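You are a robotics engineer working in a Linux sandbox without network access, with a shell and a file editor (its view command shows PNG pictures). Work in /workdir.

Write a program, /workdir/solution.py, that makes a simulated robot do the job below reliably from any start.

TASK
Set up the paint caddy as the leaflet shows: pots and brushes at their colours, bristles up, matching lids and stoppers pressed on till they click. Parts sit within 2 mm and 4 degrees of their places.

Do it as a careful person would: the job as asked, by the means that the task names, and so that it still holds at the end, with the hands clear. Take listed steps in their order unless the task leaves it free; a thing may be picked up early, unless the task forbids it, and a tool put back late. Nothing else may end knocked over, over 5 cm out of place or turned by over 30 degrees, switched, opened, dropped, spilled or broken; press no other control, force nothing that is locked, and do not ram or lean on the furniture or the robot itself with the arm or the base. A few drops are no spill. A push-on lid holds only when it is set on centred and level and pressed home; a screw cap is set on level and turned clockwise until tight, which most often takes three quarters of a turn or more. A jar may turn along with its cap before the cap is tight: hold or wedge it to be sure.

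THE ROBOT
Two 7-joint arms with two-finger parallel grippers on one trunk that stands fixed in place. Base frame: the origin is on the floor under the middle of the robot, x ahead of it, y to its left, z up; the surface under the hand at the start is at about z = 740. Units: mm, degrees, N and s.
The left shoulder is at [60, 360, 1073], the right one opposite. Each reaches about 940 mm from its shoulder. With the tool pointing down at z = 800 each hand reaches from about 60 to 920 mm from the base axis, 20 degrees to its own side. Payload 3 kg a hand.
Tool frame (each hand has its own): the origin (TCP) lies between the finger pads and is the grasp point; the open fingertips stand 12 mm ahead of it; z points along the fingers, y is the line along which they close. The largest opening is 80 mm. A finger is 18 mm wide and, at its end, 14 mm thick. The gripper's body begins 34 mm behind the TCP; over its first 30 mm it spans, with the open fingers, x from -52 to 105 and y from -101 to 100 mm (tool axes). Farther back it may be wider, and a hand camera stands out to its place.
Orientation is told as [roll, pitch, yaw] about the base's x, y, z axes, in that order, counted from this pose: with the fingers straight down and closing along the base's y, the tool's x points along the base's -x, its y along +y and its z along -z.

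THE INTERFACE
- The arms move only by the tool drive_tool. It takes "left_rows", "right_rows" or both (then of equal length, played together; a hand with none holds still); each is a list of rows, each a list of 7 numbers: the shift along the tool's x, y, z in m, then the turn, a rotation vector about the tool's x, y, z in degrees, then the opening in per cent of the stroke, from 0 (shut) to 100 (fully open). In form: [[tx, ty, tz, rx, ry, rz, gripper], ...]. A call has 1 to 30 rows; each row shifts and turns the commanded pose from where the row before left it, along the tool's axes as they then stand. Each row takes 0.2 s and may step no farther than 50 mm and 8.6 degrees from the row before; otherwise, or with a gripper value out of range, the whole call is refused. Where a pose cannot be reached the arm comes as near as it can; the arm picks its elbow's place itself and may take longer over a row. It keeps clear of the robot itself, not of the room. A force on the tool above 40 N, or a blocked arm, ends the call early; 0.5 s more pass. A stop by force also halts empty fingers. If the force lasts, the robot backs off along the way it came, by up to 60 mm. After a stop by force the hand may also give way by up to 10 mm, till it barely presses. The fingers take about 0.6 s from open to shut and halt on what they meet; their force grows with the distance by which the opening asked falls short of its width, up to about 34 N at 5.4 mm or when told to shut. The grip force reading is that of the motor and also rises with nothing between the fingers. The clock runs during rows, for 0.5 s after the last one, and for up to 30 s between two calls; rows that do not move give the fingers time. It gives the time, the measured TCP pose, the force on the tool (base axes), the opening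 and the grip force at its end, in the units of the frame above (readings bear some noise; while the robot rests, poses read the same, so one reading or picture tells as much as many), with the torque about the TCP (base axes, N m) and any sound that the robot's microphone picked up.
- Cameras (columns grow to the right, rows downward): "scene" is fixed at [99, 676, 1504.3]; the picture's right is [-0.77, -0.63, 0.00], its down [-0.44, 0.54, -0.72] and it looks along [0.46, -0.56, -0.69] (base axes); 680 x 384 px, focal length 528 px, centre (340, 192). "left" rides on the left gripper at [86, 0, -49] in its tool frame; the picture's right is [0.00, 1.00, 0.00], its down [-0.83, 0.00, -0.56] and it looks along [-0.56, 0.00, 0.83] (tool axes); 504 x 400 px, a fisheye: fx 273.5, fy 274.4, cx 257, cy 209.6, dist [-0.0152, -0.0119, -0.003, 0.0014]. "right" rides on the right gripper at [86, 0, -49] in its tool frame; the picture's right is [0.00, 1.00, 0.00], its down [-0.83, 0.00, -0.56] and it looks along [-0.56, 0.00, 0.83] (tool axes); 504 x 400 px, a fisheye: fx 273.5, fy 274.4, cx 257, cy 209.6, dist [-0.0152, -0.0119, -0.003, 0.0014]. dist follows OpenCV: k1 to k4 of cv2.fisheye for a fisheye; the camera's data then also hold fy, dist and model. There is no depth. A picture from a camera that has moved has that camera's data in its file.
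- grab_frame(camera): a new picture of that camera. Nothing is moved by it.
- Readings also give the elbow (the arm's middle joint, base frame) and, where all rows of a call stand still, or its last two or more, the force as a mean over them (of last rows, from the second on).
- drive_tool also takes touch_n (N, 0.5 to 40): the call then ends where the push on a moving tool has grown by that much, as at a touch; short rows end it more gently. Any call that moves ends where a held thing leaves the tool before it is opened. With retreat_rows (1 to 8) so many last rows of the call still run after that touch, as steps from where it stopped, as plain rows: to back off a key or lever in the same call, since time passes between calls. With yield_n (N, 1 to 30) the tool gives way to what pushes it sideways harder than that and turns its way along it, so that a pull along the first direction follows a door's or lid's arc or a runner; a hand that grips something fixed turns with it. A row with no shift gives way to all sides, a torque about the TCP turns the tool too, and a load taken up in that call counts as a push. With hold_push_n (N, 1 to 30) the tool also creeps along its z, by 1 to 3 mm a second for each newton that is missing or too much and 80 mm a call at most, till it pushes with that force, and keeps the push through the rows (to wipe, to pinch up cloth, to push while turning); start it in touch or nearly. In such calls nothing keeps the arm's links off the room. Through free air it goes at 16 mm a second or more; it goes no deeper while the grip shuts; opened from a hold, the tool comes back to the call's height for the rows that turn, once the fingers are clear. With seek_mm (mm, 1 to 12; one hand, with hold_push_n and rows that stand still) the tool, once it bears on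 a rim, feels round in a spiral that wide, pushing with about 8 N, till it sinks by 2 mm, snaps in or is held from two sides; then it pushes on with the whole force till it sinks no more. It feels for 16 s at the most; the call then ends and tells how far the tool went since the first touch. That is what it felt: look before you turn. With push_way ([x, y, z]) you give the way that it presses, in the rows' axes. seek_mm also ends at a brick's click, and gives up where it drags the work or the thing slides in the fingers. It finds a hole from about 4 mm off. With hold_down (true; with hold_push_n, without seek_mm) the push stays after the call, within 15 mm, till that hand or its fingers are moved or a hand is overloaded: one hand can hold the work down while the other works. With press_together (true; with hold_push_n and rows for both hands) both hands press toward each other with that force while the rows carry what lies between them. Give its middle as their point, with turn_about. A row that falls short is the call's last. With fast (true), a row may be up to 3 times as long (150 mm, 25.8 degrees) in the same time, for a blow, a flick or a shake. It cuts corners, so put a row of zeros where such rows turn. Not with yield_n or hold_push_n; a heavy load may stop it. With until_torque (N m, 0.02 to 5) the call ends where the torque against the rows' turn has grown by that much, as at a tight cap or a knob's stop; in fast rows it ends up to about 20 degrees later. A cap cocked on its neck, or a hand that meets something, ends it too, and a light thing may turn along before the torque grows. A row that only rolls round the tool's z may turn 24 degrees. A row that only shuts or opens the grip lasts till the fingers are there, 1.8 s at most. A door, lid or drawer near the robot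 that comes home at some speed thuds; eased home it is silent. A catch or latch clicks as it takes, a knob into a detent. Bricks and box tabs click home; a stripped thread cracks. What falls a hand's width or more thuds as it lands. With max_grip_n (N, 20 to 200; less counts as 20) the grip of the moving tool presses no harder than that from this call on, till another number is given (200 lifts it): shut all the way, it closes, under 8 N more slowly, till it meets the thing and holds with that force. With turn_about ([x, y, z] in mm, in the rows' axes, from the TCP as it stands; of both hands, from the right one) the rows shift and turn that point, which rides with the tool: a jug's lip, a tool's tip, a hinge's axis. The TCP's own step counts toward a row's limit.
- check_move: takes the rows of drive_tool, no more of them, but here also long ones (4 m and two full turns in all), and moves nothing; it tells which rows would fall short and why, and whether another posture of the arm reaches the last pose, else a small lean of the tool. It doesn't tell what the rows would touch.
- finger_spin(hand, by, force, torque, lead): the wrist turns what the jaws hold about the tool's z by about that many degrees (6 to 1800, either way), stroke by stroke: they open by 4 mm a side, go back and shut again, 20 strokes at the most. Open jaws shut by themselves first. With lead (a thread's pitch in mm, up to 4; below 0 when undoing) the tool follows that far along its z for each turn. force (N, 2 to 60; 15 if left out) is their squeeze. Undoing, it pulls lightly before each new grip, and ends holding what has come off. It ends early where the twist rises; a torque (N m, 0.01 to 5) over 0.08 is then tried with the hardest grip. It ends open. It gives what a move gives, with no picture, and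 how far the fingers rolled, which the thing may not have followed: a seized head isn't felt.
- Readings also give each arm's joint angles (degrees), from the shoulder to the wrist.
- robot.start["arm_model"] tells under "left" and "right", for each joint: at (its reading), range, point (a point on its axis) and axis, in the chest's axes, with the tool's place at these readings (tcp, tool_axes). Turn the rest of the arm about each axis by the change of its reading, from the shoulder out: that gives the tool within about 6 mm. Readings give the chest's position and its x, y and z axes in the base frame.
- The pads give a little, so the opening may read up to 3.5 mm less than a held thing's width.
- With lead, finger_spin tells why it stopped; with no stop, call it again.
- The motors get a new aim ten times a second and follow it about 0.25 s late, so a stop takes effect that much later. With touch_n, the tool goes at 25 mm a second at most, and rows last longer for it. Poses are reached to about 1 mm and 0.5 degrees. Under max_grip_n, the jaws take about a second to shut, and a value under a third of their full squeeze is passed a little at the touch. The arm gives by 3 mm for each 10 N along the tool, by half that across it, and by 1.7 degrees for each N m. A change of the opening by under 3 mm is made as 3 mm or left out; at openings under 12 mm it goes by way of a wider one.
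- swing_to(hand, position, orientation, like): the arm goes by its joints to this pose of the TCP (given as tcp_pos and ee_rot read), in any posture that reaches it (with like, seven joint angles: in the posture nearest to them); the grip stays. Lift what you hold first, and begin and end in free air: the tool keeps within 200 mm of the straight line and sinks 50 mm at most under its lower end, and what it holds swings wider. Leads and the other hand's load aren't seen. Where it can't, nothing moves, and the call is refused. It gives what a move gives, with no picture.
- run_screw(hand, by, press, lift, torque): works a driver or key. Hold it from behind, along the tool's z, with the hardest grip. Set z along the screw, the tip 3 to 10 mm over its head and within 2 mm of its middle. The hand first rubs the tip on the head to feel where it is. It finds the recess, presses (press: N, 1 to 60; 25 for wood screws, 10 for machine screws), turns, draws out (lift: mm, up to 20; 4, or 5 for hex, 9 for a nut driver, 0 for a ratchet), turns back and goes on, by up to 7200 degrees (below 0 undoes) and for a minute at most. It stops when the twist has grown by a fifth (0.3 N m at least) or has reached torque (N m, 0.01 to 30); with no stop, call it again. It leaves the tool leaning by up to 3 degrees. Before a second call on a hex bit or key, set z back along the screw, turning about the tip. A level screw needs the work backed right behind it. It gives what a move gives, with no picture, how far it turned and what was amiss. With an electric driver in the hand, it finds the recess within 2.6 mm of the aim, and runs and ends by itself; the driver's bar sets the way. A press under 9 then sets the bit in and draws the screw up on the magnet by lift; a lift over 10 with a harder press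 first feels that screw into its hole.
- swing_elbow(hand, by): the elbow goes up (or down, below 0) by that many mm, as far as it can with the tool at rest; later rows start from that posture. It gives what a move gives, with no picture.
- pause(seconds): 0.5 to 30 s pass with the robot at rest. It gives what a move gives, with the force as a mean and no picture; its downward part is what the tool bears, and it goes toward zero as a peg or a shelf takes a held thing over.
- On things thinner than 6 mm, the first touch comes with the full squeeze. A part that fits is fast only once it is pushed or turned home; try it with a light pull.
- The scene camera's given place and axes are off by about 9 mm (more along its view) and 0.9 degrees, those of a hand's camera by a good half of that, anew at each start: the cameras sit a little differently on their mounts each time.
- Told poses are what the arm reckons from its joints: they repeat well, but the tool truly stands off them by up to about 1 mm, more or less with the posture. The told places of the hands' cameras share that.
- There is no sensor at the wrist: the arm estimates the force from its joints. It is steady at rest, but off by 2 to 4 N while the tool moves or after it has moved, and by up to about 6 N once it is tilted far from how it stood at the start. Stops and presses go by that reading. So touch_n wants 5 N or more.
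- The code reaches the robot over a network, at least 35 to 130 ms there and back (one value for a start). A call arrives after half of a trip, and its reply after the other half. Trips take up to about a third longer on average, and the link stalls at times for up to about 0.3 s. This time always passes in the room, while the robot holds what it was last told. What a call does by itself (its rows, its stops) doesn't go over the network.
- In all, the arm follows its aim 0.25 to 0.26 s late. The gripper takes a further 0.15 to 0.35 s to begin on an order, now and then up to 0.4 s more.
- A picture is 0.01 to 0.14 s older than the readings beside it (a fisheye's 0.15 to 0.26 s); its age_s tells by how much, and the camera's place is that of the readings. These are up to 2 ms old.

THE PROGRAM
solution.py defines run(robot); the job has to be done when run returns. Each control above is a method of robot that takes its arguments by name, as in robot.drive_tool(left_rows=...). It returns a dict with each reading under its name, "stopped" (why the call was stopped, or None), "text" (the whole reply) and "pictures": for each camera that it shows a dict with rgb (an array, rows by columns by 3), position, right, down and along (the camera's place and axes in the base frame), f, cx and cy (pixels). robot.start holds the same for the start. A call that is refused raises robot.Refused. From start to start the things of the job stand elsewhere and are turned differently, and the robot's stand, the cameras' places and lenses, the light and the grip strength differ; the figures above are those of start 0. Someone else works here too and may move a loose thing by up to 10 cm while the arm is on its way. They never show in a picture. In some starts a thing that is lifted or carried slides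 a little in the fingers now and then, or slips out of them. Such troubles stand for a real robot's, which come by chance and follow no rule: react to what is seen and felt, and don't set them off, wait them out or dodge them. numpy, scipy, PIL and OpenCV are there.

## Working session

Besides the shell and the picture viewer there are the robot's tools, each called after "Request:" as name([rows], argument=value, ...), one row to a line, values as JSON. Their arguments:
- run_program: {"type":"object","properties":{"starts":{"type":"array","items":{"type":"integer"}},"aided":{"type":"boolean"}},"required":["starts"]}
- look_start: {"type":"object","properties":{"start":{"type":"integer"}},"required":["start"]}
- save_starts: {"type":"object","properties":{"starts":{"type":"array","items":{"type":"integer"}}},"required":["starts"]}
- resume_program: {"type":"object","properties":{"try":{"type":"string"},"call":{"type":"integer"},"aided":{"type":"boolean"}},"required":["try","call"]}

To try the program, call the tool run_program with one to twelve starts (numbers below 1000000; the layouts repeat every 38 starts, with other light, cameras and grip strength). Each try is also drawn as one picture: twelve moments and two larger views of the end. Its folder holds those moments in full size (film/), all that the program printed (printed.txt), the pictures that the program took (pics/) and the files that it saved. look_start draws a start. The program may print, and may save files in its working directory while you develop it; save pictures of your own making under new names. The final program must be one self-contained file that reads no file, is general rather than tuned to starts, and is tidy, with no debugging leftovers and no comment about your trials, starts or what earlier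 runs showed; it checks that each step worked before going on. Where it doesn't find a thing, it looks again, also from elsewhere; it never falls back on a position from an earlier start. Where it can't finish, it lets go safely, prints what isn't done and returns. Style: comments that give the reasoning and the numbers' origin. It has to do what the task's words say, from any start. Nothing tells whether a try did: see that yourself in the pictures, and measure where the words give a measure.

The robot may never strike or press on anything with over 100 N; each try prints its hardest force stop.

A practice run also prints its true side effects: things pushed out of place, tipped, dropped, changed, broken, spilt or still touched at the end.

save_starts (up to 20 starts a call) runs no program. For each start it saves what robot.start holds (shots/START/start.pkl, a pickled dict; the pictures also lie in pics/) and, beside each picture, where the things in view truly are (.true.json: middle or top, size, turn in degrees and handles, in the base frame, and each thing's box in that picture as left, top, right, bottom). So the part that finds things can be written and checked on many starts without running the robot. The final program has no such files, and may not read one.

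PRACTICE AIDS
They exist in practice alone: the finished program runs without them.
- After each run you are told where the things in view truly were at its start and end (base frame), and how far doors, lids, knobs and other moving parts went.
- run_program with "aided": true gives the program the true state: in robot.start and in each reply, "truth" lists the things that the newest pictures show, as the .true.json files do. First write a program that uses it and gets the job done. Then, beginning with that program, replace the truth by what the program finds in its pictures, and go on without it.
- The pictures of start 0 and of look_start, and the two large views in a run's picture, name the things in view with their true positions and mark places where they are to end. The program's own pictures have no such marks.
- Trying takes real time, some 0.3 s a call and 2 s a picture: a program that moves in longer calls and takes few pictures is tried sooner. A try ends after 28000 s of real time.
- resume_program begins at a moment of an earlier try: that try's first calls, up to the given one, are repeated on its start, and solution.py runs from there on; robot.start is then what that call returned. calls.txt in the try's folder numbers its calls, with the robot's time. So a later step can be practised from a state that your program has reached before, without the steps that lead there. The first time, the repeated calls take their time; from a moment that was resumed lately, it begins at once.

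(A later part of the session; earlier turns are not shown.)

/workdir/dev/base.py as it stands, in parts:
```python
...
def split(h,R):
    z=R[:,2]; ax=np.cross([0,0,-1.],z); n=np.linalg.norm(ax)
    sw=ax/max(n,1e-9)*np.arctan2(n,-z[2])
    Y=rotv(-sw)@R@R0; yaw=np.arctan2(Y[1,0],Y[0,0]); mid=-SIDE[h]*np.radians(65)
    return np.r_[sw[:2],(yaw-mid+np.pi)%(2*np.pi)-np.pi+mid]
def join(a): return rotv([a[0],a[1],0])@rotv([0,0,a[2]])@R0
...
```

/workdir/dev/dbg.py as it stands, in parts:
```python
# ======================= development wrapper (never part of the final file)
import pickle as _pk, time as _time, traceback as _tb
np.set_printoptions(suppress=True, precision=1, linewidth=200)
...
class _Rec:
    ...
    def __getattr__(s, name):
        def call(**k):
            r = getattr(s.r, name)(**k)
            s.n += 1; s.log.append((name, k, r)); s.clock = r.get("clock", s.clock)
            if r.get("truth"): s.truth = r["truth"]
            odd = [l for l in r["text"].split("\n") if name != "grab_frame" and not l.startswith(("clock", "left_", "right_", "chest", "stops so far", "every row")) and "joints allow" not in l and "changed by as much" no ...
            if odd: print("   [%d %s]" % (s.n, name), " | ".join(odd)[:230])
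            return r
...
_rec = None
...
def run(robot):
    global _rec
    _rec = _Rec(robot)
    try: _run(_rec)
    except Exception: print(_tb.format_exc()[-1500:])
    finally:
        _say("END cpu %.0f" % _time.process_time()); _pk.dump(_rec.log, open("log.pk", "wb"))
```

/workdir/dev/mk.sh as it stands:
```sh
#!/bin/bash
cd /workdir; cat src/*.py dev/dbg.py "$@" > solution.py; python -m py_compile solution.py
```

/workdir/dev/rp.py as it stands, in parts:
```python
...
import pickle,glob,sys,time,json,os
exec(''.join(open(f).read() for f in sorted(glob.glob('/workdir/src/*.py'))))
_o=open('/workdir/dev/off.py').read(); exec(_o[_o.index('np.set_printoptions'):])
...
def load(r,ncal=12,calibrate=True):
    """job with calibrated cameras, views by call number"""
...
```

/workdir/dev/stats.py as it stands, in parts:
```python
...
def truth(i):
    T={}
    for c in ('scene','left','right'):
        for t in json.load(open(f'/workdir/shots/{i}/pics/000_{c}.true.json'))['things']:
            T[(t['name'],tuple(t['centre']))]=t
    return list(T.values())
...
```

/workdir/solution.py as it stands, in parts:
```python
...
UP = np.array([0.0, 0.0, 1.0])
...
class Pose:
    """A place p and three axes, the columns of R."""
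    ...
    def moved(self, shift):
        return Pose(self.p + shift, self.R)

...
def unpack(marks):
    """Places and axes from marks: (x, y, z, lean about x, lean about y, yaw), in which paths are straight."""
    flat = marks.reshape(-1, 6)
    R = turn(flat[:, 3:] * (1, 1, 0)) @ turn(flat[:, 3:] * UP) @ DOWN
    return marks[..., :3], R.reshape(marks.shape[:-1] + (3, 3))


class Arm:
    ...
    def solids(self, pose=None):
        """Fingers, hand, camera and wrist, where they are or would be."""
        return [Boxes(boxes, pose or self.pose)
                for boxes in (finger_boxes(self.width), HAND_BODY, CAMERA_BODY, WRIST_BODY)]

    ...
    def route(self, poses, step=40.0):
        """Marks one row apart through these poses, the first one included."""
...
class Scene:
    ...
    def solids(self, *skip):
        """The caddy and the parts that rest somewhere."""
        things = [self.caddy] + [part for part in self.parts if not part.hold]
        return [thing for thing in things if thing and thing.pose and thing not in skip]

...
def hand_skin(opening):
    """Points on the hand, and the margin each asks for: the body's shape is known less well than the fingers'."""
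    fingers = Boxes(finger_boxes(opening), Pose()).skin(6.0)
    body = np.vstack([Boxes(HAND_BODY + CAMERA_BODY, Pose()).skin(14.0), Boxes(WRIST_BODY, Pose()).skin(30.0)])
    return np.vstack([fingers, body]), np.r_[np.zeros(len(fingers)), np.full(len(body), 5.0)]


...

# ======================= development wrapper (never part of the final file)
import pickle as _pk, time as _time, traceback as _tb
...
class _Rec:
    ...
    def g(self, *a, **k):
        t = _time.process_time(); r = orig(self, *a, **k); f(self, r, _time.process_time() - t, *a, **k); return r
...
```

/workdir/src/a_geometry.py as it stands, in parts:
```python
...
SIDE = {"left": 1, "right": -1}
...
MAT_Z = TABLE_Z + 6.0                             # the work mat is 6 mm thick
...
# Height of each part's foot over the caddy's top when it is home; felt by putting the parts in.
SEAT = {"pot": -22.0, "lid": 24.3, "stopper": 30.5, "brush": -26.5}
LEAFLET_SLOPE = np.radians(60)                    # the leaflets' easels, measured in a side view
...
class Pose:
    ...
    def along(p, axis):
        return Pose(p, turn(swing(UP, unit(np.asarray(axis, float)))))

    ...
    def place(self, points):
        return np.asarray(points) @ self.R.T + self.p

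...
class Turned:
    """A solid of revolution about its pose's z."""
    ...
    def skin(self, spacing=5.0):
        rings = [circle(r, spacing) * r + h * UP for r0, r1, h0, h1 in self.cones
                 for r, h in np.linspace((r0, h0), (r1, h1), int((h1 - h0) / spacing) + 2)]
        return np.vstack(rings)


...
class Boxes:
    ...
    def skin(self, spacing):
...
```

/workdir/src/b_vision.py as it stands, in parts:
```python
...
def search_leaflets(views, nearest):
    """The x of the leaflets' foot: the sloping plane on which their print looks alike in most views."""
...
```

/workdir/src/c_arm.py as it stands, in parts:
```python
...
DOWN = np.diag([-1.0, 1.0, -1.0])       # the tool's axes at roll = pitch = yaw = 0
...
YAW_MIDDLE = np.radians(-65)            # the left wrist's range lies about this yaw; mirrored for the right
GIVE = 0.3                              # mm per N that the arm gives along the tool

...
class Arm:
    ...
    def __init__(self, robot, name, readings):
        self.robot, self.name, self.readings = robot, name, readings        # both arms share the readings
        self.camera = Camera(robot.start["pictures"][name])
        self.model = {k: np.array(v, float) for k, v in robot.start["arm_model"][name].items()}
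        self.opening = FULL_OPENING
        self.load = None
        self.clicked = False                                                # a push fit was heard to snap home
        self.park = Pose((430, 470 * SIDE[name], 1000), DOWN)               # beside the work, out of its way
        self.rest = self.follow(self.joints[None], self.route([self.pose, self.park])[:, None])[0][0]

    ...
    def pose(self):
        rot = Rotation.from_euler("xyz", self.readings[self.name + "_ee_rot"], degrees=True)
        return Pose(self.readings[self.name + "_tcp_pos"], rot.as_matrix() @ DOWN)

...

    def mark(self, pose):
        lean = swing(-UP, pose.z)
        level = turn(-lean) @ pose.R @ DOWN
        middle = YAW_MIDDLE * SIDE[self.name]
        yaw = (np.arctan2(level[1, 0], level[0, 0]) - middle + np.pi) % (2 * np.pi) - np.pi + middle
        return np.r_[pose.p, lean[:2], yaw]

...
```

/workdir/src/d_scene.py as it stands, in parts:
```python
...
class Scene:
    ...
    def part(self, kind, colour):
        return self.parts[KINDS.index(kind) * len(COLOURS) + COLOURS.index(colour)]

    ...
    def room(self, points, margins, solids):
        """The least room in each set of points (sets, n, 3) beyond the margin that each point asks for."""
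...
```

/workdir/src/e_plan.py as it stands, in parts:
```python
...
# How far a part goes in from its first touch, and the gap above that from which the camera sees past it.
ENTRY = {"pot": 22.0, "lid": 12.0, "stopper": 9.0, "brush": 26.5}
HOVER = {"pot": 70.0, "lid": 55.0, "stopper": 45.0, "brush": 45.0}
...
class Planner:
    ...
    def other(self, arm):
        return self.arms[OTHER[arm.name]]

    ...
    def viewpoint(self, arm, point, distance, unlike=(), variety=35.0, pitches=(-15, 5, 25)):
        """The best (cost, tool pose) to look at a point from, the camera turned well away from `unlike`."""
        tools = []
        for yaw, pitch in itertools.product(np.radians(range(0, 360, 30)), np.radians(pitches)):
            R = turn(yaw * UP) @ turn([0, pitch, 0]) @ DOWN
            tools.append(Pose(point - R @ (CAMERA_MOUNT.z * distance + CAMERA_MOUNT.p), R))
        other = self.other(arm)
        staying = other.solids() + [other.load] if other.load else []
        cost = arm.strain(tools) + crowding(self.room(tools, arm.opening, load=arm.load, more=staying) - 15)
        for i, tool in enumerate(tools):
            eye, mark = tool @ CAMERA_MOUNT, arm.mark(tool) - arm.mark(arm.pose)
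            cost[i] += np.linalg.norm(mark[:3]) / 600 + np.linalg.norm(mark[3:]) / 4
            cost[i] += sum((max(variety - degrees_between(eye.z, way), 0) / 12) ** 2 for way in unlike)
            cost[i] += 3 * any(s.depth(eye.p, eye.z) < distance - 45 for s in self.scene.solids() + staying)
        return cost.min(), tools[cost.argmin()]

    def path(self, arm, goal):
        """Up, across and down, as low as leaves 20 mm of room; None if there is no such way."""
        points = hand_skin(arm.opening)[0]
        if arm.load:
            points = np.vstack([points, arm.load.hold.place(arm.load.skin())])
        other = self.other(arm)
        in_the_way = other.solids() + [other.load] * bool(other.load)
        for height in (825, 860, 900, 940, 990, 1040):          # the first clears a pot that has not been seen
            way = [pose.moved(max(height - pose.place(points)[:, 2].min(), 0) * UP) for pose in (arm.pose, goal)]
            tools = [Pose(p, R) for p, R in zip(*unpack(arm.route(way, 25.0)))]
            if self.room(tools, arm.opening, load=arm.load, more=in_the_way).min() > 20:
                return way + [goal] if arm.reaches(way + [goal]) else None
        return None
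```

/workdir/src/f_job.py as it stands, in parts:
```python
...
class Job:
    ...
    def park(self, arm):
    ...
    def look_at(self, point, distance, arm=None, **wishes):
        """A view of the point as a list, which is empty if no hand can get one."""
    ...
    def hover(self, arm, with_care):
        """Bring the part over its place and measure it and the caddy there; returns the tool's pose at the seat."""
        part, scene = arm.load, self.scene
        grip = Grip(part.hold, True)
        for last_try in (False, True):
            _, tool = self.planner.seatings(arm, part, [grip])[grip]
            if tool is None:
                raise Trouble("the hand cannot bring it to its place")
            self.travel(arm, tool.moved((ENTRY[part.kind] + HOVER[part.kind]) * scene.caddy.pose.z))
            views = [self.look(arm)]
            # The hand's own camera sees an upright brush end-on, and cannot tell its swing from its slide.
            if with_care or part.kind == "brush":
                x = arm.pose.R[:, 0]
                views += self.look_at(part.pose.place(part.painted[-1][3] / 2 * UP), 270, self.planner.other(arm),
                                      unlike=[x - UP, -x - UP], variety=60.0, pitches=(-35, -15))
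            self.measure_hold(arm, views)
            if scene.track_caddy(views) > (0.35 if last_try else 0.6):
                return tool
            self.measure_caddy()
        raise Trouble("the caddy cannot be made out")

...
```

```bash
cd /workdir; grep -E "touch|press|seek|snap|\[[0-9]+ " runs/014_start1/printed.txt | cut -c1-330 | head -60; grep -n "" runs/014_start2/calls.txt | tail -12 | cut -c1-200; cd dev; python - <<'E'
import pickle
log=pickle.load(open('../runs/014_start2/log.pk','rb'))
for n,(name,k,r) in enumerate(log):
    if n>33: print(n,name,r.get('right_tcp_pos'),r.get('right_ee_rot'),r.get('right_joint angles'), r['text'][:600] if name=='check_move' else '')
log=pickle.load(open('../runs/014_start1/log.pk','rb'))
print(log[593][2]['text'][:1500])
E
```

```text
   touch [-0.4 -0.7  0. ] 0.4826528121457989 False
   touch [-0.3  0.4 -0. ] 0.5021849308326626 False
   touch [ 0.5 -0.1  0. ] 0.8790172078542445 False
   touch [-0.2  0.  -0. ] 0.7502584545451739 False
   touch [-0.2 -0.2  0. ] 1.649117227368281 False
   [176 drive_tool] heard: snap
   press [ 1.  -0.4  0.1] True [-5.4  4.  24.9]
   touch [-0.5  0.  -0. ] 1.8934926634439024 False
   [223 drive_tool] heard: snap
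   press [0.8 0.6 0.1] True [-6.6 -4.4 23.7]
   touch [-0.  -0.1  0. ] 1.7250403746946066 False
   [253 drive_tool] heard: snap
   press [ 1.1 -0.5 -2.3] True [-6.5  1.8 24.3]
   touch [-0.1 -0.1  0. ] 1.4474684448883408 False
   [284 drive_tool] heard: snap
   press [ 0.4  0.7 -0.8] True [-5.9 -6.  21.4]
   touch [-0.1  0.3 -0. ] -0.3775991739913544 False
   [314 drive_tool] heard: snap
   press [ 0.8 -0.9 -1.7] True [-6.7  4.7 24.5]
   touch [-0.6  0.  -0. ] -0.1972492507969619 False
   [342 drive_tool] heard: snap
   press [ 1.  -0.6 -1.9] True [-7.5  4.9 26.8]
   touch [-0.2 -0.3  0. ] 5.60037949847851 False
   [372 drive_tool] the right tool went since the first touch: [0.2, 0.2, -0.8]
   seek [ 0.7  0.2 -0.3] False [-2.   1.2  5.9]
   [374 drive_tool] heard: snap
   press [ 0.9  0.7 -1.9] True [-8.5 -4.3 25.7]
   touch [ 0.  -0.3  0. ] 0.5297383270661719 False
   [402 drive_tool] heard: snap
   press [ 0.7  0.8 -1.4] True [-2.7 -7.  17.6]
   touch [-0.4 -0.1  0. ] 0.7587936324435455 False
   touch [-0.3 -0.1  0. ] 0.49628578978651416 False
   touch [-0.  -0.2  0. ] 3.166231079109817 False
   touch [ 0.3  0.3 -0. ] 29.227759218460562 False
   [593 drive_tool] right hand out of reach, approached as far as the arm can: row 10 (row 10: the arm would meet the robot's body; short by 0.0 mm and 0.0 degrees) | the right tool went since the first touch: [0.5, -0.3, -1.8] | the right forearm le
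   seek [-0.9  1.2 -1.5] False [-0.7 -0.2  6.5]
31:31 44.1 s drive_tool
32:32 44.2 s grab_frame
33:33 44.3 s check_move
34:34 47.5 s drive_tool
35:35 47.6 s grab_frame
36:36 47.8 s check_move
37:37 50.1 s drive_tool
38:38 50.2 s grab_frame
39:39 50.4 s check_move
40:40 57.0 s drive_tool
41:41 58.2 s drive_tool
42:42 60.3 s swing_to
34 drive_tool [539.3, 198.7, 903.2] [-0.1, 4.9, -179.9] [20.2, 50.8, 41.7, 80.1, -40.7, 60.7, -109.8] 
35 grab_frame None None None 
36 check_move None None None every row is in reach
37 drive_tool [559.0, 182.4, 920.6] [0.2, -14.8, -150.0] [26.6, 65.4, 45.3, 47.4, -34.3, 92.3, -151.8] 
38 grab_frame None None None 
39 check_move None None None every row is in reach
40 drive_tool [428.8, -469.6, 1000.3] [0.3, 0.1, -0.2] [-44.1, -25.7, 27.8, 153.4, 15.4, 50.9, -28.3] 
41 drive_tool [428.8, -469.5, 1000.5] [0.1, 0.2, 0.0] [-44.0, -25.7, 27.9, 153.3, 15.3, 50.9, -28.4] 
42 swing_to [429.8, -470.1, 999.9] [0.1, -0.1, 0.0] [1.2, -24.0, -18.2, 153.7, -9.5, 49.5, -9.4] 
clock: 898.6
left_tcp_pos: [468.8, 68.5, 976.3]
left_ee_rot: [0.0, -35.1, -0.1]
left_force: [-1.5, 2.9, 1.1]
left_mean force: [-1.37, 2.15, 1.82]
left_wrist_torque: [-0.4, -0.11, -0.23]
left_width: 26.7
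left_gripper_force: 0.0
left_joint angles: [-35.0, -19.1, 71.8, 151.2, -27.9, 8.0, 67.0]
left_elbow: [40.0, 249.9, 1380.0]
right_tcp_pos: [623.0, 67.4, 863.7]
right_ee_rot: [0.1, -1.5, 110.0]
right_force: [-0.7, -0.2, 6.5]
right_mean force: [0.8, -1.11, 6.27]
right_wrist_torque: [0.29, 0.16, -0.02]
right_width: 10.8
right_gripper_force: 34.3
right_joint angles: [-13.3, 93.7, 93.1, 83.4, -92.9, 91.5, -40.0]
right_elbow: [386.0, -351.9, 1056.9]
right hand out of reach, approached as far as the arm can: row 10 (row 10: the arm would meet the robot's body; short by 0.0 mm and 0.0 degrees)
right joints allow a turn about the tool's z of: [160.0, -160.0]
the right tool went since the first touch: [0.5, -0.3, -1.8]
the right forearm leant on something, up to 25 N
chest position: [-0.3, -0.0, 1072.9]
chest axes: [[1.0, 0.0, 0.0002], [0.0, 1.0, 0.0], [-0.0002, 0.0, 1.0]]
```

View /workdir/runs/014_start1/film.png

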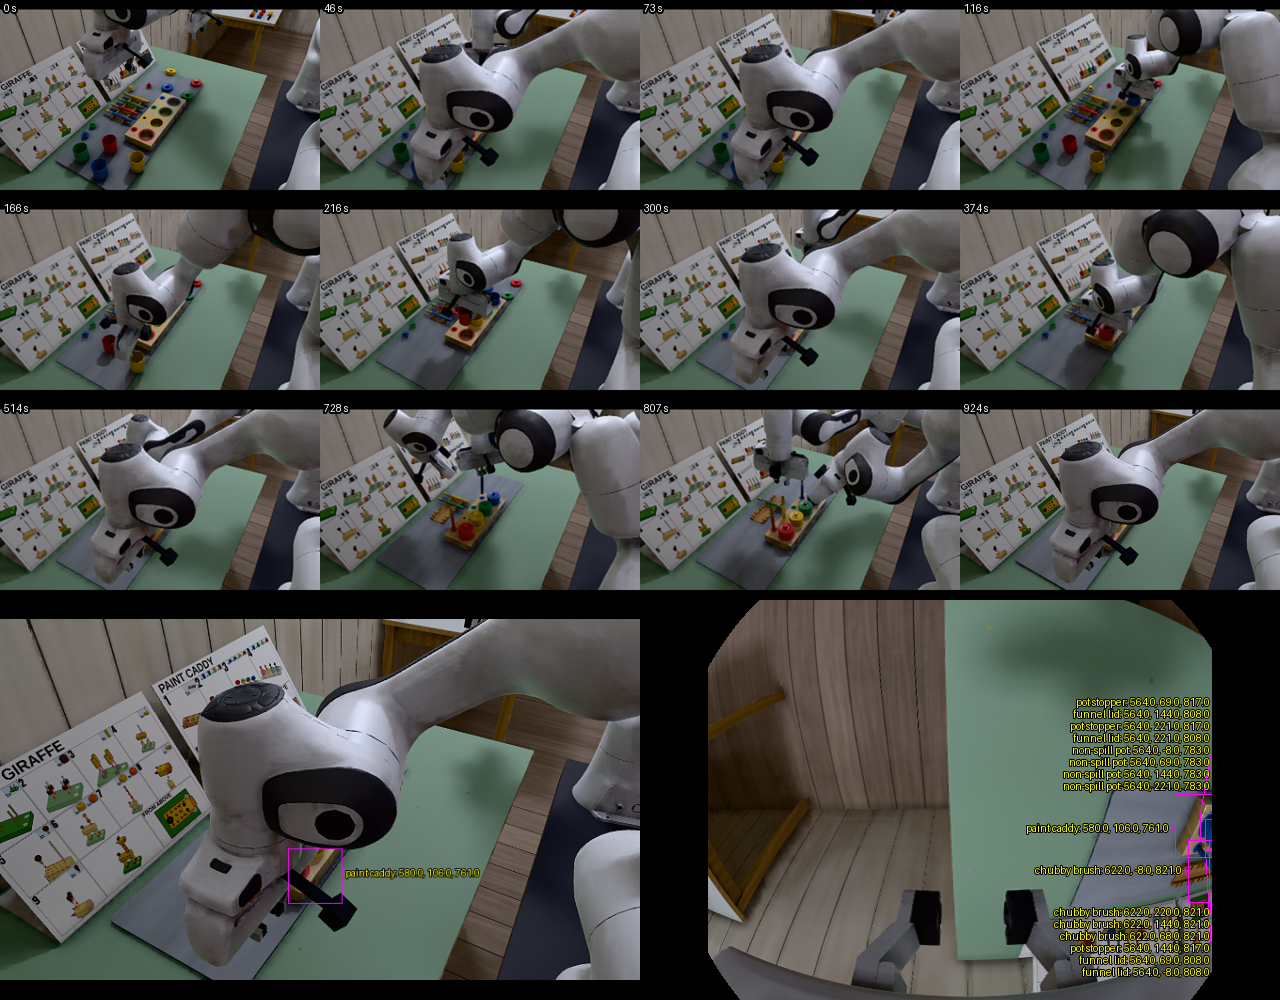

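```bash
cd /workdir; d=runs/014_start2; cat > dev/t12.py <<'E'
exec(open('rp.py').read())
def rundir(r): return glob.glob(f'/workdir/runs/{r}')[0]
job,V,log=load('014_start2')
s=job.scene; print(s.caddy.pose.p)
near=s.caddy.pose.place(s.caddy.skin(400))[:, 0].max()
s.leaflet_x=search_leaflets(job.first+list(V.values()),near); print(near,s.leaflet_x)
arm=job.arms['right']; P=job.planner
c,tool=P.viewpoint(arm,np.array([s.leaflet_x-130,-200,MAT_Z]),300); print(c,tool.p,np.degrees(arm.mark(tool)[3:]),P.room([tool],80))
print(P.room([arm.pose],80))
E
cd dev; python t12.py
```

```text
[517.54 194.81 775.8 ]
653.632627263171 839.632627263171
0.5969990675009644 [ 578.29 -200.    916.96] [  0. -15.   0.] [40.]
[40.]
```

```bash
cd /workdir/dev; cat > replay.py <<'E'
# deterministic replay of a run with its own code: R = replay('014_start2', upto) -> namespace, job, exception
import pickle,glob,sys,traceback
class Stop(BaseException): pass
def replay(name, upto=None, own=True, quiet=True, patch=None):
    d=glob.glob(f'/workdir/runs/{name}*')[0]
    log=pickle.load(open(d+'/log.pk','rb'))
    src=open(d+'/solution.py').read().split('# ======================= development')[0] if own else ''.join(open(f).read() for f in sorted(glob.glob('/workdir/src/*.py')))
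    ns={}
    if quiet: ns['print']=lambda *a,**k: None
    exec(compile(src,'sol','exec'),ns)
    class Rb:
        start=log[0][2]; n=0
        class Refused(Exception): pass
        def __getattr__(s,nm):
            def call(**k):
                if Rb.n+1>=len(log) or (upto is not None and Rb.n>=upto): raise Stop()
                Rb.n+=1
                assert log[Rb.n][0]==nm,(Rb.n,nm,log[Rb.n][0])
                if isinstance(log[Rb.n][2],str): raise Rb.Refused(log[Rb.n][2])
                return log[Rb.n][2]
            return call
    J=ns['Job']; keep=[]
    oi=J.__init__
    def init(s,r): oi(s,r); keep.append(s)
    J.__init__=init
    ol=J.look; views={}
    def look(s,arm):
        v=ol(s,arm); views[Rb.n]=v; v.truth=log[Rb.n][2].get('truth'); v.hand=arm.name; return v
    J.look=look
    ns['RB']=Rb
    if patch: patch(ns)
    frames={}
    try: ns['run'](Rb())
    except Stop:
        tb=sys.exc_info()[2]
        while tb: frames[tb.tb_frame.f_code.co_name]=tb.tb_frame.f_locals; tb=tb.tb_next
    return ns,keep[0],views,log,frames
E
cat > t12.py <<'E'
from replay import *
import numpy as np
np.set_printoptions(suppress=True,precision=1)
ns,job,V,log,F=replay('014_start2',41)
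globals().update({k:v for k,v in ns.items() if k!='print'})
print(F.keys()); g=F['travel']['goal']; print(job.scene.leaflet_x,g.p,job.planner.room([g],80))
arm=job.arms['right']
for h in (825,900,1040):
    pts=hand_skin(80.)[0]
    way=[p.moved(max(h-p.place(pts)[:,2].min(),0)*UP) for p in (arm.pose,g)]
    tools=[Pose(p,R) for p,R in zip(*unpack(arm.route(way,25.)))]
    print(job.planner.room(tools,80,more=job.arms['left'].solids()),job.planner.room(tools,80))
print(job.arms['left'].pose.p,np.degrees(arm.mark(g)[3:]))
E
python t12.py
```

```text
dict_keys(['replay', 'run', 'survey', 'look_at', 'travel', 'park', 'reset_posture', 'call'])
676.0534702917516 [476.4 314.1 920.8] [40.]
[ 40.   40.   40.   40.   40.   40.   40.   40.   40.   40.   40.   40.
  40.   40.   40.   40.   40.   40.   40.   40.   40.   40.   40.   40.
  40.   40.   40.   40.   30.9   5.4  -6.7 -11.1 -22. ] [40. 40. 40. 40. 40. 40. 40. 40. 40. 40. 40. 40. 40. 40. 40. 40. 40. 40.
 40. 40. 40. 40. 40. 40. 40. 40. 40. 40. 40. 40. 40. 40. 40.]
[ 40.   40.   40.   40.   40.   40.   40.   40.   40.   40.   40.   40.
  40.   40.   40.   40.   40.   40.   40.   40.   40.   40.   40.   40.
  40.   40.   40.   40.   30.9   5.4  -6.7 -11.1 -22. ] [40. 40. 40. 40. 40. 40. 40. 40. 40. 40. 40. 40. 40. 40. 40. 40. 40. 40.
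 40. 40. 40. 40. 40. 40. 40. 40. 40. 40. 40. 40. 40. 40. 40.]
[ 40.   40.   40.   40.   40.   40.   40.   40.   40.   40.   40.   40.
  40.   40.   40.   40.   40.   40.   40.   40.   40.   40.   40.   40.
  40.   40.   40.   40.   40.   36.5  11.1  -9.9 -18.3] [40. 40. 40. 40. 40. 40. 40. 40. 40. 40. 40. 40. 40. 40. 40. 40. 40. 40.
 40. 40. 40. 40. 40. 40. 40. 40. 40. 40. 40. 40. 40. 40. 40.]
[ 429.1  469.9 1000. ] [ -7.5 -13.  -30. ]
```

```bash
cd /workdir/dev; python - <<'E'
from stats import *
C=[];P=[];L=[];S=[];B=[]
for i in range(38):
    T=truth(i)
    c=[t for t in T if t['name']=='paint caddy'][0]; C.append((i,*map(int,c['centre'][:2]),c['yaw'],c['tilt']))
    for n,A in (('non-spill pot',P),('funnel lid',L),('pot stopper',S),('chubby brush',B)): A+= [t['centre'] for t in T if t['name']==n]
print(C)
for A in (P,L,S,B): print(np.min(A,0),np.max(A,0))
E
cd ..; python - <<'E'
def sub(path, old, new, count=1):
    s=open(path).read()
    assert s.count(old)>=1, (path, old)
    open(path,'w').write(s.replace(old,new,count))
sub('src/a_geometry.py','"stopper": 30.5,','"stopper": 29.5,')
sub('src/e_plan.py','"stopper": 9.0,','"stopper": 10.0,')
sub('src/c_arm.py','Pose((430, 470 * SIDE[name], 1000), DOWN) ','Pose((400, 570 * SIDE[name], 1000), DOWN) ')
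sub('src/c_arm.py','''    def mark(self, pose):''','''    def forearm(self):
        elbow, wrist = np.array(self.readings[self.name + "_elbow"]), self.pose.place(-WRIST_BACK * UP)
        return Turned([(70, 70, 0, np.linalg.norm(wrist - elbow))], Pose.along(elbow, wrist - elbow))

    def mark(self, pose):''')
sub('src/c_arm.py','''GIVE = 0.3 ''','''WRIST_BACK = 240.0                      # from the TCP to where the forearm meets the wrist
GIVE = 0.3 ''')
sub('src/e_plan.py','''        staying = other.solids() + [other.load] if other.load else []
''','''        staying = other.solids() + [other.forearm(), other.load] if other.load else other.solids(other.park)
''')
sub('src/e_plan.py','''            cost[i] += 3 * any(''','''            if other.load:                          # the forearms must not cross
                apart = (tool.place(-WRIST_BACK * UP) - other.pose.place(-WRIST_BACK * UP))[1] * SIDE[arm.name]
                cost[i] += (max(240 - apart, 0) / 40) ** 2 if apart > 160 else np.inf
            cost[i] += 3 * any(''')
sub('src/e_plan.py','''        in_the_way = other.solids() + [other.load] * bool(other.load)''','''        in_the_way = other.solids() + [other.forearm()] + [other.load] * bool(other.load)''')
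sub('src/f_job.py','''                x = arm.pose.R[:, 0]
                views += self.look_at(part.pose.place(part.painted[-1][3] / 2 * UP), 270, self.planner.other(arm),
                                      unlike=[x - UP, -x - UP], variety=60.0, pitches=(-35, -15))
''','''                x, other = arm.pose.R[:, 0], self.planner.other(arm)
                views += self.look_at(part.pose.place(part.painted[-1][3] / 2 * UP), 280, other,
                                      unlike=[x - UP, -x - UP], variety=50.0, pitches=(-30, -15))
                self.park(other)
''')
# quieter dev wrapper: details go to trace.txt
s=open('dev/dbg.py').read()
s=s.replace('import pickle as _pk','''import builtins as _bi
_tr = []
def print(*a):
    line = " ".join(map(str, a)); _tr.append(line)
    if line.startswith(("blue", "green", "yellow", "red", "the ", "Not done", "The caddy", "Traceback")) or "leant" in line: _bi.print(("%d " % _rec.n) + line[:1500 if line.startswith("Trace") else 160])
import pickle as _pk''')
s=s.replace('''_pk.dump(_rec.log, open("log.pk", "wb"))''','''_pk.dump(_rec.log, open("log.pk", "wb")); open("trace.txt", "w").write("\\n".join(_tr) + "\\n")''')
s=s.replace('''            r = getattr(s.r, name)(**k)
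''','''            try: r = getattr(s.r, name)(**k)
            except s.Refused as e:
                s.n += 1; s.log.append((name, k, str(e))); raise
''')
s=s.replace('[:230])','[:330])')
s=s.replace('''    line = " ".join(map(str, a)); _tr.append(line)''','''    line = " ".join(map(str, a)); _tr.append(("%4d " % _rec.n if line.startswith(("blue", "green", "yellow", "red", "the ")) else "") + line)''')
open('dev/dbg.py','w').write(s)
E
cat > dev/sum.sh <<'E'
#!/bin/bash
# condensed view of runs: dev/sum.sh 015
for d in /workdir/runs/$1*; do echo "== $(basename $d)"; grep -E "^ *[0-9]+ (blue|green|yellow|red|the )|Not done|Traceback|Error|NOT FOUND|survey|seek|\[[0-9]+ " $d/trace.txt | grep -v "heard: snap$" | grep -v "since the first touch: [^|]*$" | cut -c1-${W:-190} | head -${N:-30}; done
E
dev/mk.sh
```

```text
[(0, 503, 55, -127.0, 2), (1, 580, 105, -90.0, 0), (2, 518, 195, -124.0, 0), (3, 527, 54, 112.0, 0), (4, 580, 105, -90.0, 0), (5, 580, 105, -90.0, 0), (6, 485, 31, 130.0, 2), (7, 630, 155, -90.0, 0), (8, 580, 155, -90.0, 0), (9, 535, 185, -167.0, 2), (10, 630, 5, -90.0, 0), (11, 643, 5, -91.0, 0), (12, 580, 105, -90.0, 0), (13, 574, 114, -64.0, 0), (14, 633, 106, -89.0, 0), (15, 473, 245, -14.0, 2), (16, 470, 154, 1.0, 2), (17, 581, 186, -170.0, 2), (18, 542, 130, -168.0, 2), (19, 630, 155, -90.0, 0), (20, 580, 55, -90.0, 0), (21, 584, 153, -91.0, 0), (22, 487, 208, -58.0, 2), (23, 529, 95, -88.0, 0), (24, 597, -3, 84.0, 0), (25, 534, 2, 135.0, 2), (26, 491, 85, -39.0, 2), (27, 505, 130, 92.0, 5), (28, 630, 9, -89.0, 0), (29, 519, 48, 39.0, 2), (30, 580, 55, -90.0, 0), (31, 567, 98, -112.0, 0), (32, 538, 87, -6.0, 2), (33, 580, 105, -90.0, 0), (34, 492, 111, 12.0, 2), (35, 479, 137, 136.0, 2), (36, 630, 205, -90.0, 0), (37, 580, 55, -90.0, 0)]
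[394. 104. 769.] [791. 582. 775.]
[ 404. -369.  747.] [810.  26. 753.]
[ 689. -215.  751.] [882. 363. 758.]
[739. -66. 764.] [839. 274. 764.]
```

Request:
run_program(starts=[2,3,4,8], aided=true)

```text
start 2: the program ran to its end; ended at 1566 s after 1047 calls; force stops 0; side effects: none; picture: runs/015_start2/film.png
truly, at the start (base frame, mm): paint caddy middle [518.0, 195.0, 761.0], turned -124.0 degrees; non-spill pot middle [647.0, 410.0, 775.0], turned -157.0 degrees; chubby brush middle [739.0, 228.0, 764.0], turned -90.0 degrees; non-spill pot middle [531.0, 407.0, 775.0], turned -76.0 degrees; chubby brush middle [739.0, 136.0, 764.0], turned -90.0 degrees; non-spill pot middle [712.0, 496.0, 775.0], turned -174.0 degrees; chubby brush middle [739.0, 182.0, 764.0], turned -90.0 degrees; non-spill pot middle [552.0, 578.0, 773.0], turned 124.0 degrees; chubby brush middle [739.0, 274.0, 764.0], turned -90.0 degrees; funnel lid middle [559.0, -122.0, 753.0], turned -87.0 degrees; pot stopper middle [805.0, 5.0, 758.0], turned 25.0 degrees; funnel lid middle [683.0, -115.0, 753.0], turned 113.0 degrees; pot stopper middle [745.0, 60.0, 758.0], turned 0.0 degrees; funnel lid middle [565.0, -17.0, 753.0], turned 0.0 degrees; pot stopper middle [803.0, 360.0, 758.0], turned 15.0 degrees; funnel lid middle [655.0, -17.0, 753.0], turned 0.0 degrees
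truly, at the end (base frame, mm): paint caddy middle [522.0, 191.0, 761.0], turned -124.0 degrees; non-spill pot middle [573.0, 295.0, 783.0], turned -47.0 degrees; chubby brush middle [620.0, 262.0, 821.0], turned -79.0 degrees; non-spill pot middle [531.0, 232.0, 783.0], turned -102.0 degrees; chubby brush middle [578.0, 199.0, 821.0], turned -73.0 degrees; non-spill pot middle [487.0, 169.0, 783.0], turned 45.0 degrees; chubby brush middle [535.0, 136.0, 821.0], turned 11.0 degrees; non-spill pot middle [444.0, 106.0, 783.0], turned 0.0 degrees; chubby brush middle [492.0, 73.0, 821.0], turned -75.0 degrees; funnel lid middle [573.0, 295.0, 808.0], turned -98.0 degrees; pot stopper middle [573.0, 295.0, 817.0], turned 79.0 degrees; funnel lid middle [531.0, 232.0, 808.0], turned -99.0 degrees; pot stopper middle [531.0, 232.0, 817.0], turned -24.0 degrees; funnel lid middle [487.0, 169.0, 808.0], turned 14.0 degrees; pot stopper middle [487.0, 169.0, 817.0], turned 51.0 degrees; funnel lid middle [444.0, 106.0, 808.0], turned -95.0 degrees
203 green lid: the caddy has been moved
492 green brush: it did not go home
597 red brush: the right arm finds no way
600 red brush: the right arm finds no way
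660 red brush: the right arm finds no way
666 red brush: the right arm finds no way
757 green brush: it is not in its place
794 green brush: it is not where it was
902 green brush: it is nowhere to be seen
1011 green brush: it is nowhere to be seen
1029 green brush: no hand has the reach and the room for it
1030 green brush: no hand has the reach and the room for it
1031 green brush: no hand has the reach and the room for it
1032 green brush: no hand has the reach and the room for it
1047 Not done: green brush

start 3: the program ran to its end; ended at 911 s after 620 calls; force stops 0; side effects: none; picture: runs/015_start3/film.png
truly, at the start (base frame, mm): paint caddy middle [527.0, 54.0, 761.0], turned 112.0 degrees; non-spill pot middle [701.0, 240.0, 775.0], turned 179.0 degrees; chubby brush middle [747.0, 72.0, 764.0], turned -92.0 degrees; non-spill pot middle [579.0, 276.0, 775.0], turned -92.0 degrees; chubby brush middle [745.0, -20.0, 764.0], turned -92.0 degrees; non-spill pot middle [733.0, 332.0, 775.0], turned -85.0 degrees; chubby brush middle [746.0, 26.0, 764.0], turned -92.0 degrees; non-spill pot middle [537.0, 379.0, 775.0], turned -144.0 degrees; chubby brush middle [748.0, 118.0, 764.0], turned -92.0 degrees; funnel lid middle [514.0, -267.0, 753.0], turned 46.0 degrees; pot stopper middle [795.0, -146.0, 758.0], turned 173.0 degrees; funnel lid middle [669.0, -315.0, 753.0], turned -119.0 degrees; pot stopper middle [786.0, -85.0, 758.0], turned 94.0 degrees; funnel lid middle [620.0, -170.0, 753.0], turned -120.0 degrees; pot stopper middle [756.0, 194.0, 758.0], turned -2.0 degrees; funnel lid middle [709.0, -162.0, 753.0], turned 172.0 degrees
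truly, at the end (base frame, mm): paint caddy middle [532.0, 59.0, 761.0], turned 111.0 degrees; non-spill pot middle [588.0, -42.0, 783.0], turned -101.0 degrees; chubby brush middle [534.0, -63.0, 821.0], turned -11.0 degrees; non-spill pot middle [561.0, 29.0, 783.0], turned 159.0 degrees; chubby brush middle [506.0, 9.0, 821.0], turned -103.0 degrees; non-spill pot middle [534.0, 100.0, 783.0], turned 26.0 degrees; chubby brush middle [479.0, 80.0, 821.0], turned -11.0 degrees; non-spill pot middle [506.0, 171.0, 783.0], turned -175.0 degrees; chubby brush middle [452.0, 150.0, 821.0], turned 10.0 degrees; funnel lid middle [588.0, -42.0, 808.0], turned 27.0 degrees; pot stopper middle [588.0, -42.0, 817.0], turned 26.0 degrees; funnel lid middle [561.0, 29.0, 808.0], turned -107.0 degrees; pot stopper middle [561.0, 29.0, 817.0], turned 141.0 degrees; funnel lid middle [534.0, 100.0, 808.0], turned -21.0 degrees; pot stopper middle [534.0, 100.0, 817.0], turned -4.0 degrees; funnel lid middle [506.0, 171.0, 808.0], turned -147.0 degrees
168 blue lid: the jaws did not meet it
176 blue lid: it is not where it was
620 The caddy is set up.

start 4: the program ran to its end; ended at 939 s after 628 calls; force stops 0; side effects: none; picture: runs/015_start4/film.png
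truly, at the start (base frame, mm): paint caddy middle [580.0, 105.0, 761.0], turned -90.0 degrees; non-spill pot middle [655.0, 327.0, 775.0], turned -90.0 degrees; chubby brush middle [739.0, 128.0, 764.0], turned -90.0 degrees; non-spill pot middle [457.0, 230.0, 769.0], turned -129.0 degrees; chubby brush middle [739.0, 36.0, 764.0], turned -90.0 degrees; non-spill pot middle [660.0, 439.0, 775.0], turned -29.0 degrees; chubby brush middle [739.0, 82.0, 764.0], turned -90.0 degrees; non-spill pot middle [575.0, 388.0, 775.0], turned -94.0 degrees; chubby brush middle [739.0, 174.0, 764.0], turned -90.0 degrees; funnel lid middle [544.0, -233.0, 753.0], turned 115.0 degrees; pot stopper middle [745.0, -105.0, 758.0], turned 0.0 degrees; funnel lid middle [657.0, -266.0, 752.0], turned -145.0 degrees; pot stopper middle [783.0, -57.0, 758.0], turned 144.0 degrees; funnel lid middle [565.0, -117.0, 753.0], turned 0.0 degrees; pot stopper middle [745.0, 250.0, 758.0], turned 0.0 degrees; funnel lid middle [656.0, -101.0, 753.0], turned -78.0 degrees
truly, at the end (base frame, mm): paint caddy middle [585.0, 105.0, 761.0], turned -90.0 degrees; non-spill pot middle [570.0, 219.0, 783.0], turned -79.0 degrees; chubby brush middle [628.0, 219.0, 821.0], turned 12.0 degrees; non-spill pot middle [570.0, 143.0, 783.0], turned 53.0 degrees; chubby brush middle [627.0, 143.0, 821.0], turned 147.0 degrees; non-spill pot middle [569.0, 67.0, 783.0], turned -71.0 degrees; chubby brush middle [627.0, 66.0, 821.0], turned -138.0 degrees; non-spill pot middle [569.0, -9.0, 783.0], turned -46.0 degrees; chubby brush middle [626.0, -9.0, 821.0], turned -154.0 degrees; funnel lid middle [570.0, 219.0, 808.0], turned -161.0 degrees; pot stopper middle [570.0, 219.0, 817.0], turned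 -108.0 degrees; funnel lid middle [570.0, 143.0, 808.0], turned -172.0 degrees; pot stopper middle [570.0, 143.0, 817.0], turned -38.0 degrees; funnel lid middle [569.0, 67.0, 808.0], turned 176.0 degrees; pot stopper middle [569.0, 67.0, 817.0], turned -37.0 degrees; funnel lid middle [569.0, -9.0, 808.0], turned -27.0 degrees
120 yellow pot: the right arm was stopped: stopped in row 5 (right hand): the held thing left the tool; the commanded pose is now the measured one
121 yellow pot: it has slipped out of the fingers
628 The caddy is set up.

start 8: the program ran to its end; ended at 920 s after 607 calls; force stops 0; side effects: none; picture: runs/015_start8/film.png
truly, at the start (base frame, mm): paint caddy middle [580.0, 155.0, 761.0], turned -90.0 degrees; non-spill pot middle [636.0, 358.0, 775.0], turned -161.0 degrees; chubby brush middle [739.0, 178.0, 764.0], turned -90.0 degrees; non-spill pot middle [548.0, 392.0, 775.0], turned 1.0 degrees; chubby brush middle [739.0, 86.0, 764.0], turned -90.0 degrees; non-spill pot middle [678.0, 461.0, 775.0], turned -154.0 degrees; chubby brush middle [739.0, 132.0, 764.0], turned -90.0 degrees; non-spill pot middle [513.0, 506.0, 775.0], turned -21.0 degrees; chubby brush middle [739.0, 224.0, 764.0], turned -90.0 degrees; funnel lid middle [565.0, -157.0, 753.0], turned 0.0 degrees; pot stopper middle [832.0, -57.0, 751.0], turned 86.0 degrees; funnel lid middle [657.0, -218.0, 752.0], turned 171.0 degrees; pot stopper middle [743.0, -13.0, 758.0], turned 90.0 degrees; funnel lid middle [565.0, -67.0, 753.0], turned 0.0 degrees; pot stopper middle [791.0, 284.0, 758.0], turned 95.0 degrees; funnel lid middle [671.0, -65.0, 753.0], turned -46.0 degrees
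truly, at the end (base frame, mm): paint caddy middle [578.0, 156.0, 761.0], turned -91.0 degrees; non-spill pot middle [563.0, 270.0, 783.0], turned -75.0 degrees; chubby brush middle [622.0, 270.0, 821.0], turned -127.0 degrees; non-spill pot middle [563.0, 195.0, 783.0], turned -29.0 degrees; chubby brush middle [621.0, 194.0, 821.0], turned -142.0 degrees; non-spill pot middle [562.0, 118.0, 783.0], turned -118.0 degrees; chubby brush middle [620.0, 118.0, 821.0], turned -52.0 degrees; non-spill pot middle [561.0, 43.0, 783.0], turned -80.0 degrees; chubby brush middle [619.0, 42.0, 821.0], turned -52.0 degrees; funnel lid middle [563.0, 270.0, 808.0], turned 130.0 degrees; pot stopper middle [563.0, 270.0, 817.0], turned 137.0 degrees; funnel lid middle [563.0, 195.0, 808.0], turned 133.0 degrees; pot stopper middle [563.0, 195.0, 817.0], turned -118.0 degrees; funnel lid middle [562.0, 118.0, 808.0], turned -21.0 degrees; pot stopper middle [562.0, 118.0, 817.0], turned 25.0 degrees; funnel lid middle [561.0, 43.0, 808.0], turned -111.0 degrees
607 The caddy is set up.
```

```bash
cd /workdir; W=170 dev/sum.sh 015; grep -E "touch|press" runs/015*/trace.txt | awk -F: '{print $2}' | sed 's/\[[^]]*\]//' | awk '{printf "%s%.0f ", substr($1,1,1), $2} END{print ""}'; sed -n '/PLAN green brush/,/PLAN blue brush/p' runs/015_start2/trace.txt | head -50 | cut -c1-170
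```

```text
== 015_start2
  56    80s survey cpu 13 caddy [517.5 194.8 775.5] tilt 0.1 leaflet 842.0534702917516 rack 4
 203 green lid: the caddy has been moved
   seek [ 3.3 -1.6 -0. ] False [-2.   1.   7.9]
   seek [0.8 0.9 1.9] False [0.7 2.8 6. ]
   [286 drive_tool] the left tool went since the first touch: [0.6, 0.1, -8.8] | stopped in row 10 (left hand): it sank and bears again, or is held from two sides; the co
   seek [1.2 0.2 2.3] False [-1.2  0.7  2.4]
   seek [ 0.7  0.8 22.5] False [-0.9  0.   4.9]
 492 green brush: it did not go home
   [594 check_move] right hand would fall short: row 11 (row 11: the arm is stretched; short by 10.0 mm and 1.0 degrees; another posture of the arm reaches the last pose)
   [597 check_move] right hand would fall short: row 24 (row 24: the arm is stretched; short by 12.0 mm and 0.0 degrees; another posture of the arm reaches the last pose)
 597 red brush: the right arm finds no way
   [599 check_move] right hand would fall short: row 24 (row 24: the arm is stretched; short by 12.0 mm and 0.0 degrees; another posture of the arm reaches the last pose)
   [600 check_move] right hand would fall short: row 24 (row 24: the arm is stretched; short by 12.0 mm and 0.0 degrees; another posture of the arm reaches the last pose)
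 600 red brush: the right arm finds no way
   [659 check_move] right hand would fall short: row 21 (row 21: the arm would meet the other arm; short by 12.0 mm and 1.0 degrees; another posture of the arm reaches th
   [660 check_move] right hand would fall short: row 21 (row 21: the arm would meet the other arm; short by 12.0 mm and 1.0 degrees; another posture of the arm reaches th
 660 red brush: the right arm finds no way
   [665 check_move] right hand would fall short: row 21 (row 21: the arm would meet the other arm; short by 12.0 mm and 1.0 degrees; another posture of the arm reaches th
   [666 check_move] right hand would fall short: row 21 (row 21: the arm would meet the other arm; short by 12.0 mm and 1.0 degrees; another posture of the arm reaches th
 666 red brush: the right arm finds no way
 757 green brush: it is not in its place
 794 green brush: it is not where it was
 902 green brush: it is nowhere to be seen
1011 green brush: it is nowhere to be seen
1029 green brush: no hand has the reach and the room for it
1030 green brush: no hand has the reach and the room for it
1031 green brush: no hand has the reach and the room for it
1032 green brush: no hand has the reach and the room for it
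Not done: green brush
== 015_start3
  56    75s survey cpu 12 caddy [527.1  54.1 775.9] tilt 0.1 leaflet 839.7487039672661 rack 4
 168 blue lid: the jaws did not meet it
 176 blue lid: it is not where it was
   seek [0.3 1.5 1.3] False [-6.7 -2.7  8.7]
   seek [0.8 1.1 1.1] False [0.5 1.  6.8]
   [500 drive_tool] the right tool went since the first touch: [-0.9, 0.6, -24.2] | stopped in row 10 (right hand): it sank and bears again, or is held from two sides; th
   seek [-1.1  2.4  1.1] False [-2.  -0.4  2.4]
== 015_start4
  56    80s survey cpu 11 caddy [580.4 104.7 775.4] tilt 0.1 leaflet 836.0 rack 4
   [120 drive_tool] stopped in row 5 (right hand): the held thing left the tool; the commanded pose is now the measured one
 120 yellow pot: the right arm was stopped: stopped in row 5 (right hand): the held thing left the tool; the commanded pose is now the measured one
 121 yellow pot: it has slipped out of the fingers
   seek [0.6 0.7 1.7] False [-0.2  2.9  8.4]
   [294 drive_tool] the left tool went since the first touch: [-2.2, -3.0, -6.3] | stopped in row 10 (left hand): it sank and bears again, or is held from two sides; the 
   seek [-1.5 -2.8  5.1] False [0.7 0.5 1.6]
   [510 drive_tool] the right tool went since the first touch: [0.7, -3.7, -26.4] | stopped in row 10 (right hand): it sank and bears again, or is held from two sides; th
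   seek [ 1.1 -1.2 -2.4] False [-2.3  0.6  0.2]
   [595 check_move] right hand would fall short: row 10, 11 (row 10: joint 1 at its end (1 is at the shoulder); short by 29.0 mm and 6.0 degrees; another posture of the a
== 015_start8
  55    81s survey cpu 16 caddy [580.  155.  775.9] tilt 0.0 leaflet 839.0 rack 4
   [101 drive_tool] the left tool went since the first touch: [-2.1, 1.7, -16.0] | stopped in row 10 (left hand): it sank and bears again, or is held from two sides; the 
   seek [-1.8  0.4  0.5] False [-0.4 -0.1 -0.8]
t-2 t-1 t1 t1 t-0 p0 t11 t0 p0 t11 t0 p0 t12 t0 p0 t-1 t0 p0 t1 p0 t1 t1 t24 t0 t-4 t1 t0 t0 t0 t1 t1 t2 p0 t11 t0 p0 t2 p0 t11 t0 p0 t0 p0 t0 p0 t0 p0 t1 p0 t-2 t26 t0 t-1 t0 t1 t1 t1 t1 t12 t0 p0 t2 p0 t2 p0 t12 t0 p0 t1 p0 t1 p0 t1 p0 t1 p0 t1 t24 t0 t1 t1 t1 t17 t0 t2 t1 t2 p0 t2 p0 t2 p0 t2 p0 t1 p0 t1 p0 t1 p0 t1 p0 t0 t1 t0 t1 
 445   692s PLAN green brush [752.  183.7 757.5] left pass phi -105 lean/yaw [ 0. -8.  3.] cpu 1.0
 459   714s   grip left 11.9 err [10.1  0.4 -0.3] tilt 90/90 hold [48.   0.  -4.8]
 467   726s   hold [48.8  0.1 -4.9] axis [-55.6  -0.2] agree 0.28 err [-1.1 -7.5  6.6] tilt 52/53
 472   732s   grip right 12.1 err [-1.1 -7.5  6.6] tilt 52/52 hold [ -0.6  -0.  114.7]
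 485   758s   hold [  2.8   1.8 127.6] axis [-0.9 -0.9] agree 0.59 err [-1.1 -1.9 -3.4] tilt 1/0
 485   758s   caddy [525.6 196.4 775.6] agree 0.94
   touch [ 0.1 -0.2  0. ] 23.7084095348197 False
   [491 drive_tool] the right tool went since the first touch: [-0.4, -1.1, -1.1]
   seek [ 0.7  0.8 22.5] False [-0.9  0.   4.9]
 492 green brush: it did not go home
 501   797s   hold [  0.3   2.3 128.6] axis [ 0.1 -1.1] agree 0.67 err [-0.1  0.2 -5.3] tilt 1/1
 501   797s   caddy [525.5 196.4 775.6] agree 0.78
   touch [-0.4  0.  -0. ] -4.083365155445068 False
 509   809s   caddy [524.9 196.6 775.6] agree 0.96
   seated green brush False
 515   814s   caddy [525.2 196.8 775.6] agree 0.96
 515   814s PLAN yellow brush [738.6 136.1 765. ] left pass phi -90 lean/yaw [-0.  0.  0.] cpu 0.8
 529   836s   grip left 11.8 err [-0.4 -1.   0.6] tilt 90/90 hold [58.1 -0.   7.4]
 537   848s   hold [59.1  0.1  7.1] axis [-57.3  -0.2] agree 0.83 err [-0.2  1.1  0.2] tilt 45/45
 542   854s   grip right 11.2 err [-0.2  0.1  0.2] tilt 45/45 hold [ -0.2  -0.  115.2]
 554   878s   hold [  0.2  -0.  114.7] axis [0.2 0. ] agree 0.70 err [-0.2 -0.8  0. ] tilt 0/0
 554   878s   caddy [525.4 196.3 775.6] agree 0.93
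   touch [ 0.1  0.3 -0. ] 0.7203591066254121 False
 562   889s   caddy [525.  196.3 775.6] agree 0.92
   seated yellow brush True
 562   889s PLAN red brush [737.6 227.3 764.7] left pass phi -90 lean/yaw [-0. -0. -0.] cpu 0.9
 576   911s   grip left 11.8 err [-0.4  0.  -0.2] tilt 90/90 hold [58.1  0.   7.9]
 584   922s   hold [58.8  0.1  6.9] axis [-57.3  -0.2] agree 0.91 err [-0.9  0.7  0.2] tilt 45/45
 589   928s   grip right 11.9 err [-0.9 -0.3  0.2] tilt 45/45 hold [ 29.1   0.  114. ]
   [594 check_move] right hand would fall short: row 11 (row 11: the arm is stretched; short by 10.0 mm and 1.0 degrees; another posture of the arm reaches the last pose)
   [597 check_move] right hand would fall short: row 24 (row 24: the arm is stretched; short by 12.0 mm and 0.0 degrees; another posture of the arm reaches the last pose)
 597 red brush: the right arm finds no way
   [599 check_move] right hand would fall short: row 24 (row 24: the arm is stretched; short by 12.0 mm and 0.0 degrees; another posture of the arm reaches the last pose)
   [600 check_move] right hand would fall short: row 24 (row 24: the arm is stretched; short by 12.0 mm and 0.0 degrees; another posture of the arm reaches the last pose)
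 600 red brush: the right arm finds no way
 608   954s   hold [ 29.8  -0.3 114.4] axis [-14.8   0.4] agree 0.83 err [-1.1  0.4  0. ] tilt 43/43
 613   960s   grip left 11.8 err [-0.1  0.4  1. ] tilt 43/43 hold [57.8  0.   6.6]
 622   980s PLAN red brush [396.  -64.8 747.4] right pass phi -90 lean/yaw [ 0. -0.  0.] cpu 0.7
 637  1002s   grip right 11.8 err [0.6 0.3 0.9] tilt 91/90 hold [58.1  0.   8.4]
 645  1014s   hold [59.2  0.5  9.1] axis [-57.3  -0.2] agree 0.82 err [-0.7 -0.4  0.2] tilt 44/44
 650  1020s   grip left 11.0 err [-0.7 -0.4  0.2] tilt 44/43 hold [  0.    0.  115.3]
   [659 check_move] right hand would fall short: row 21 (row 21: the arm would meet the other arm; short by 12.0 mm and 1.0 degrees; another posture of the arm reaches th
   [660 check_move] right hand would fall short: row 21 (row 21: the arm would meet the other arm; short by 12.0 mm and 1.0 degrees; another posture of the arm reaches th
 660 red brush: the right arm finds no way
   [665 check_move] right hand would fall short: row 21 (row 21: the arm would meet the other arm; short by 12.0 mm and 1.0 degrees; another posture of the arm reaches th
   [666 check_move] right hand would fall short: row 21 (row 21: the arm would meet the other arm; short by 12.0 mm and 1.0 degrees; another posture of the arm reaches th
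 666 red brush: the right arm finds no way
 674  1050s   hold [ -0.2   0.6 114.9] axis [ 0.3 -0.4] agree 0.79 err [-0.3  0.2  0.2] tilt 48/48
 679  1056s   grip right 11.8 err [0.7 0.2 0.2] tilt 48/48 hold [57.8 -0.   7.3]
 688  1076s PLAN red brush [395.2 -65.1 747. ] right pass phi -90 lean/yaw [ -0.  -0. 180.] cpu 0.9
```

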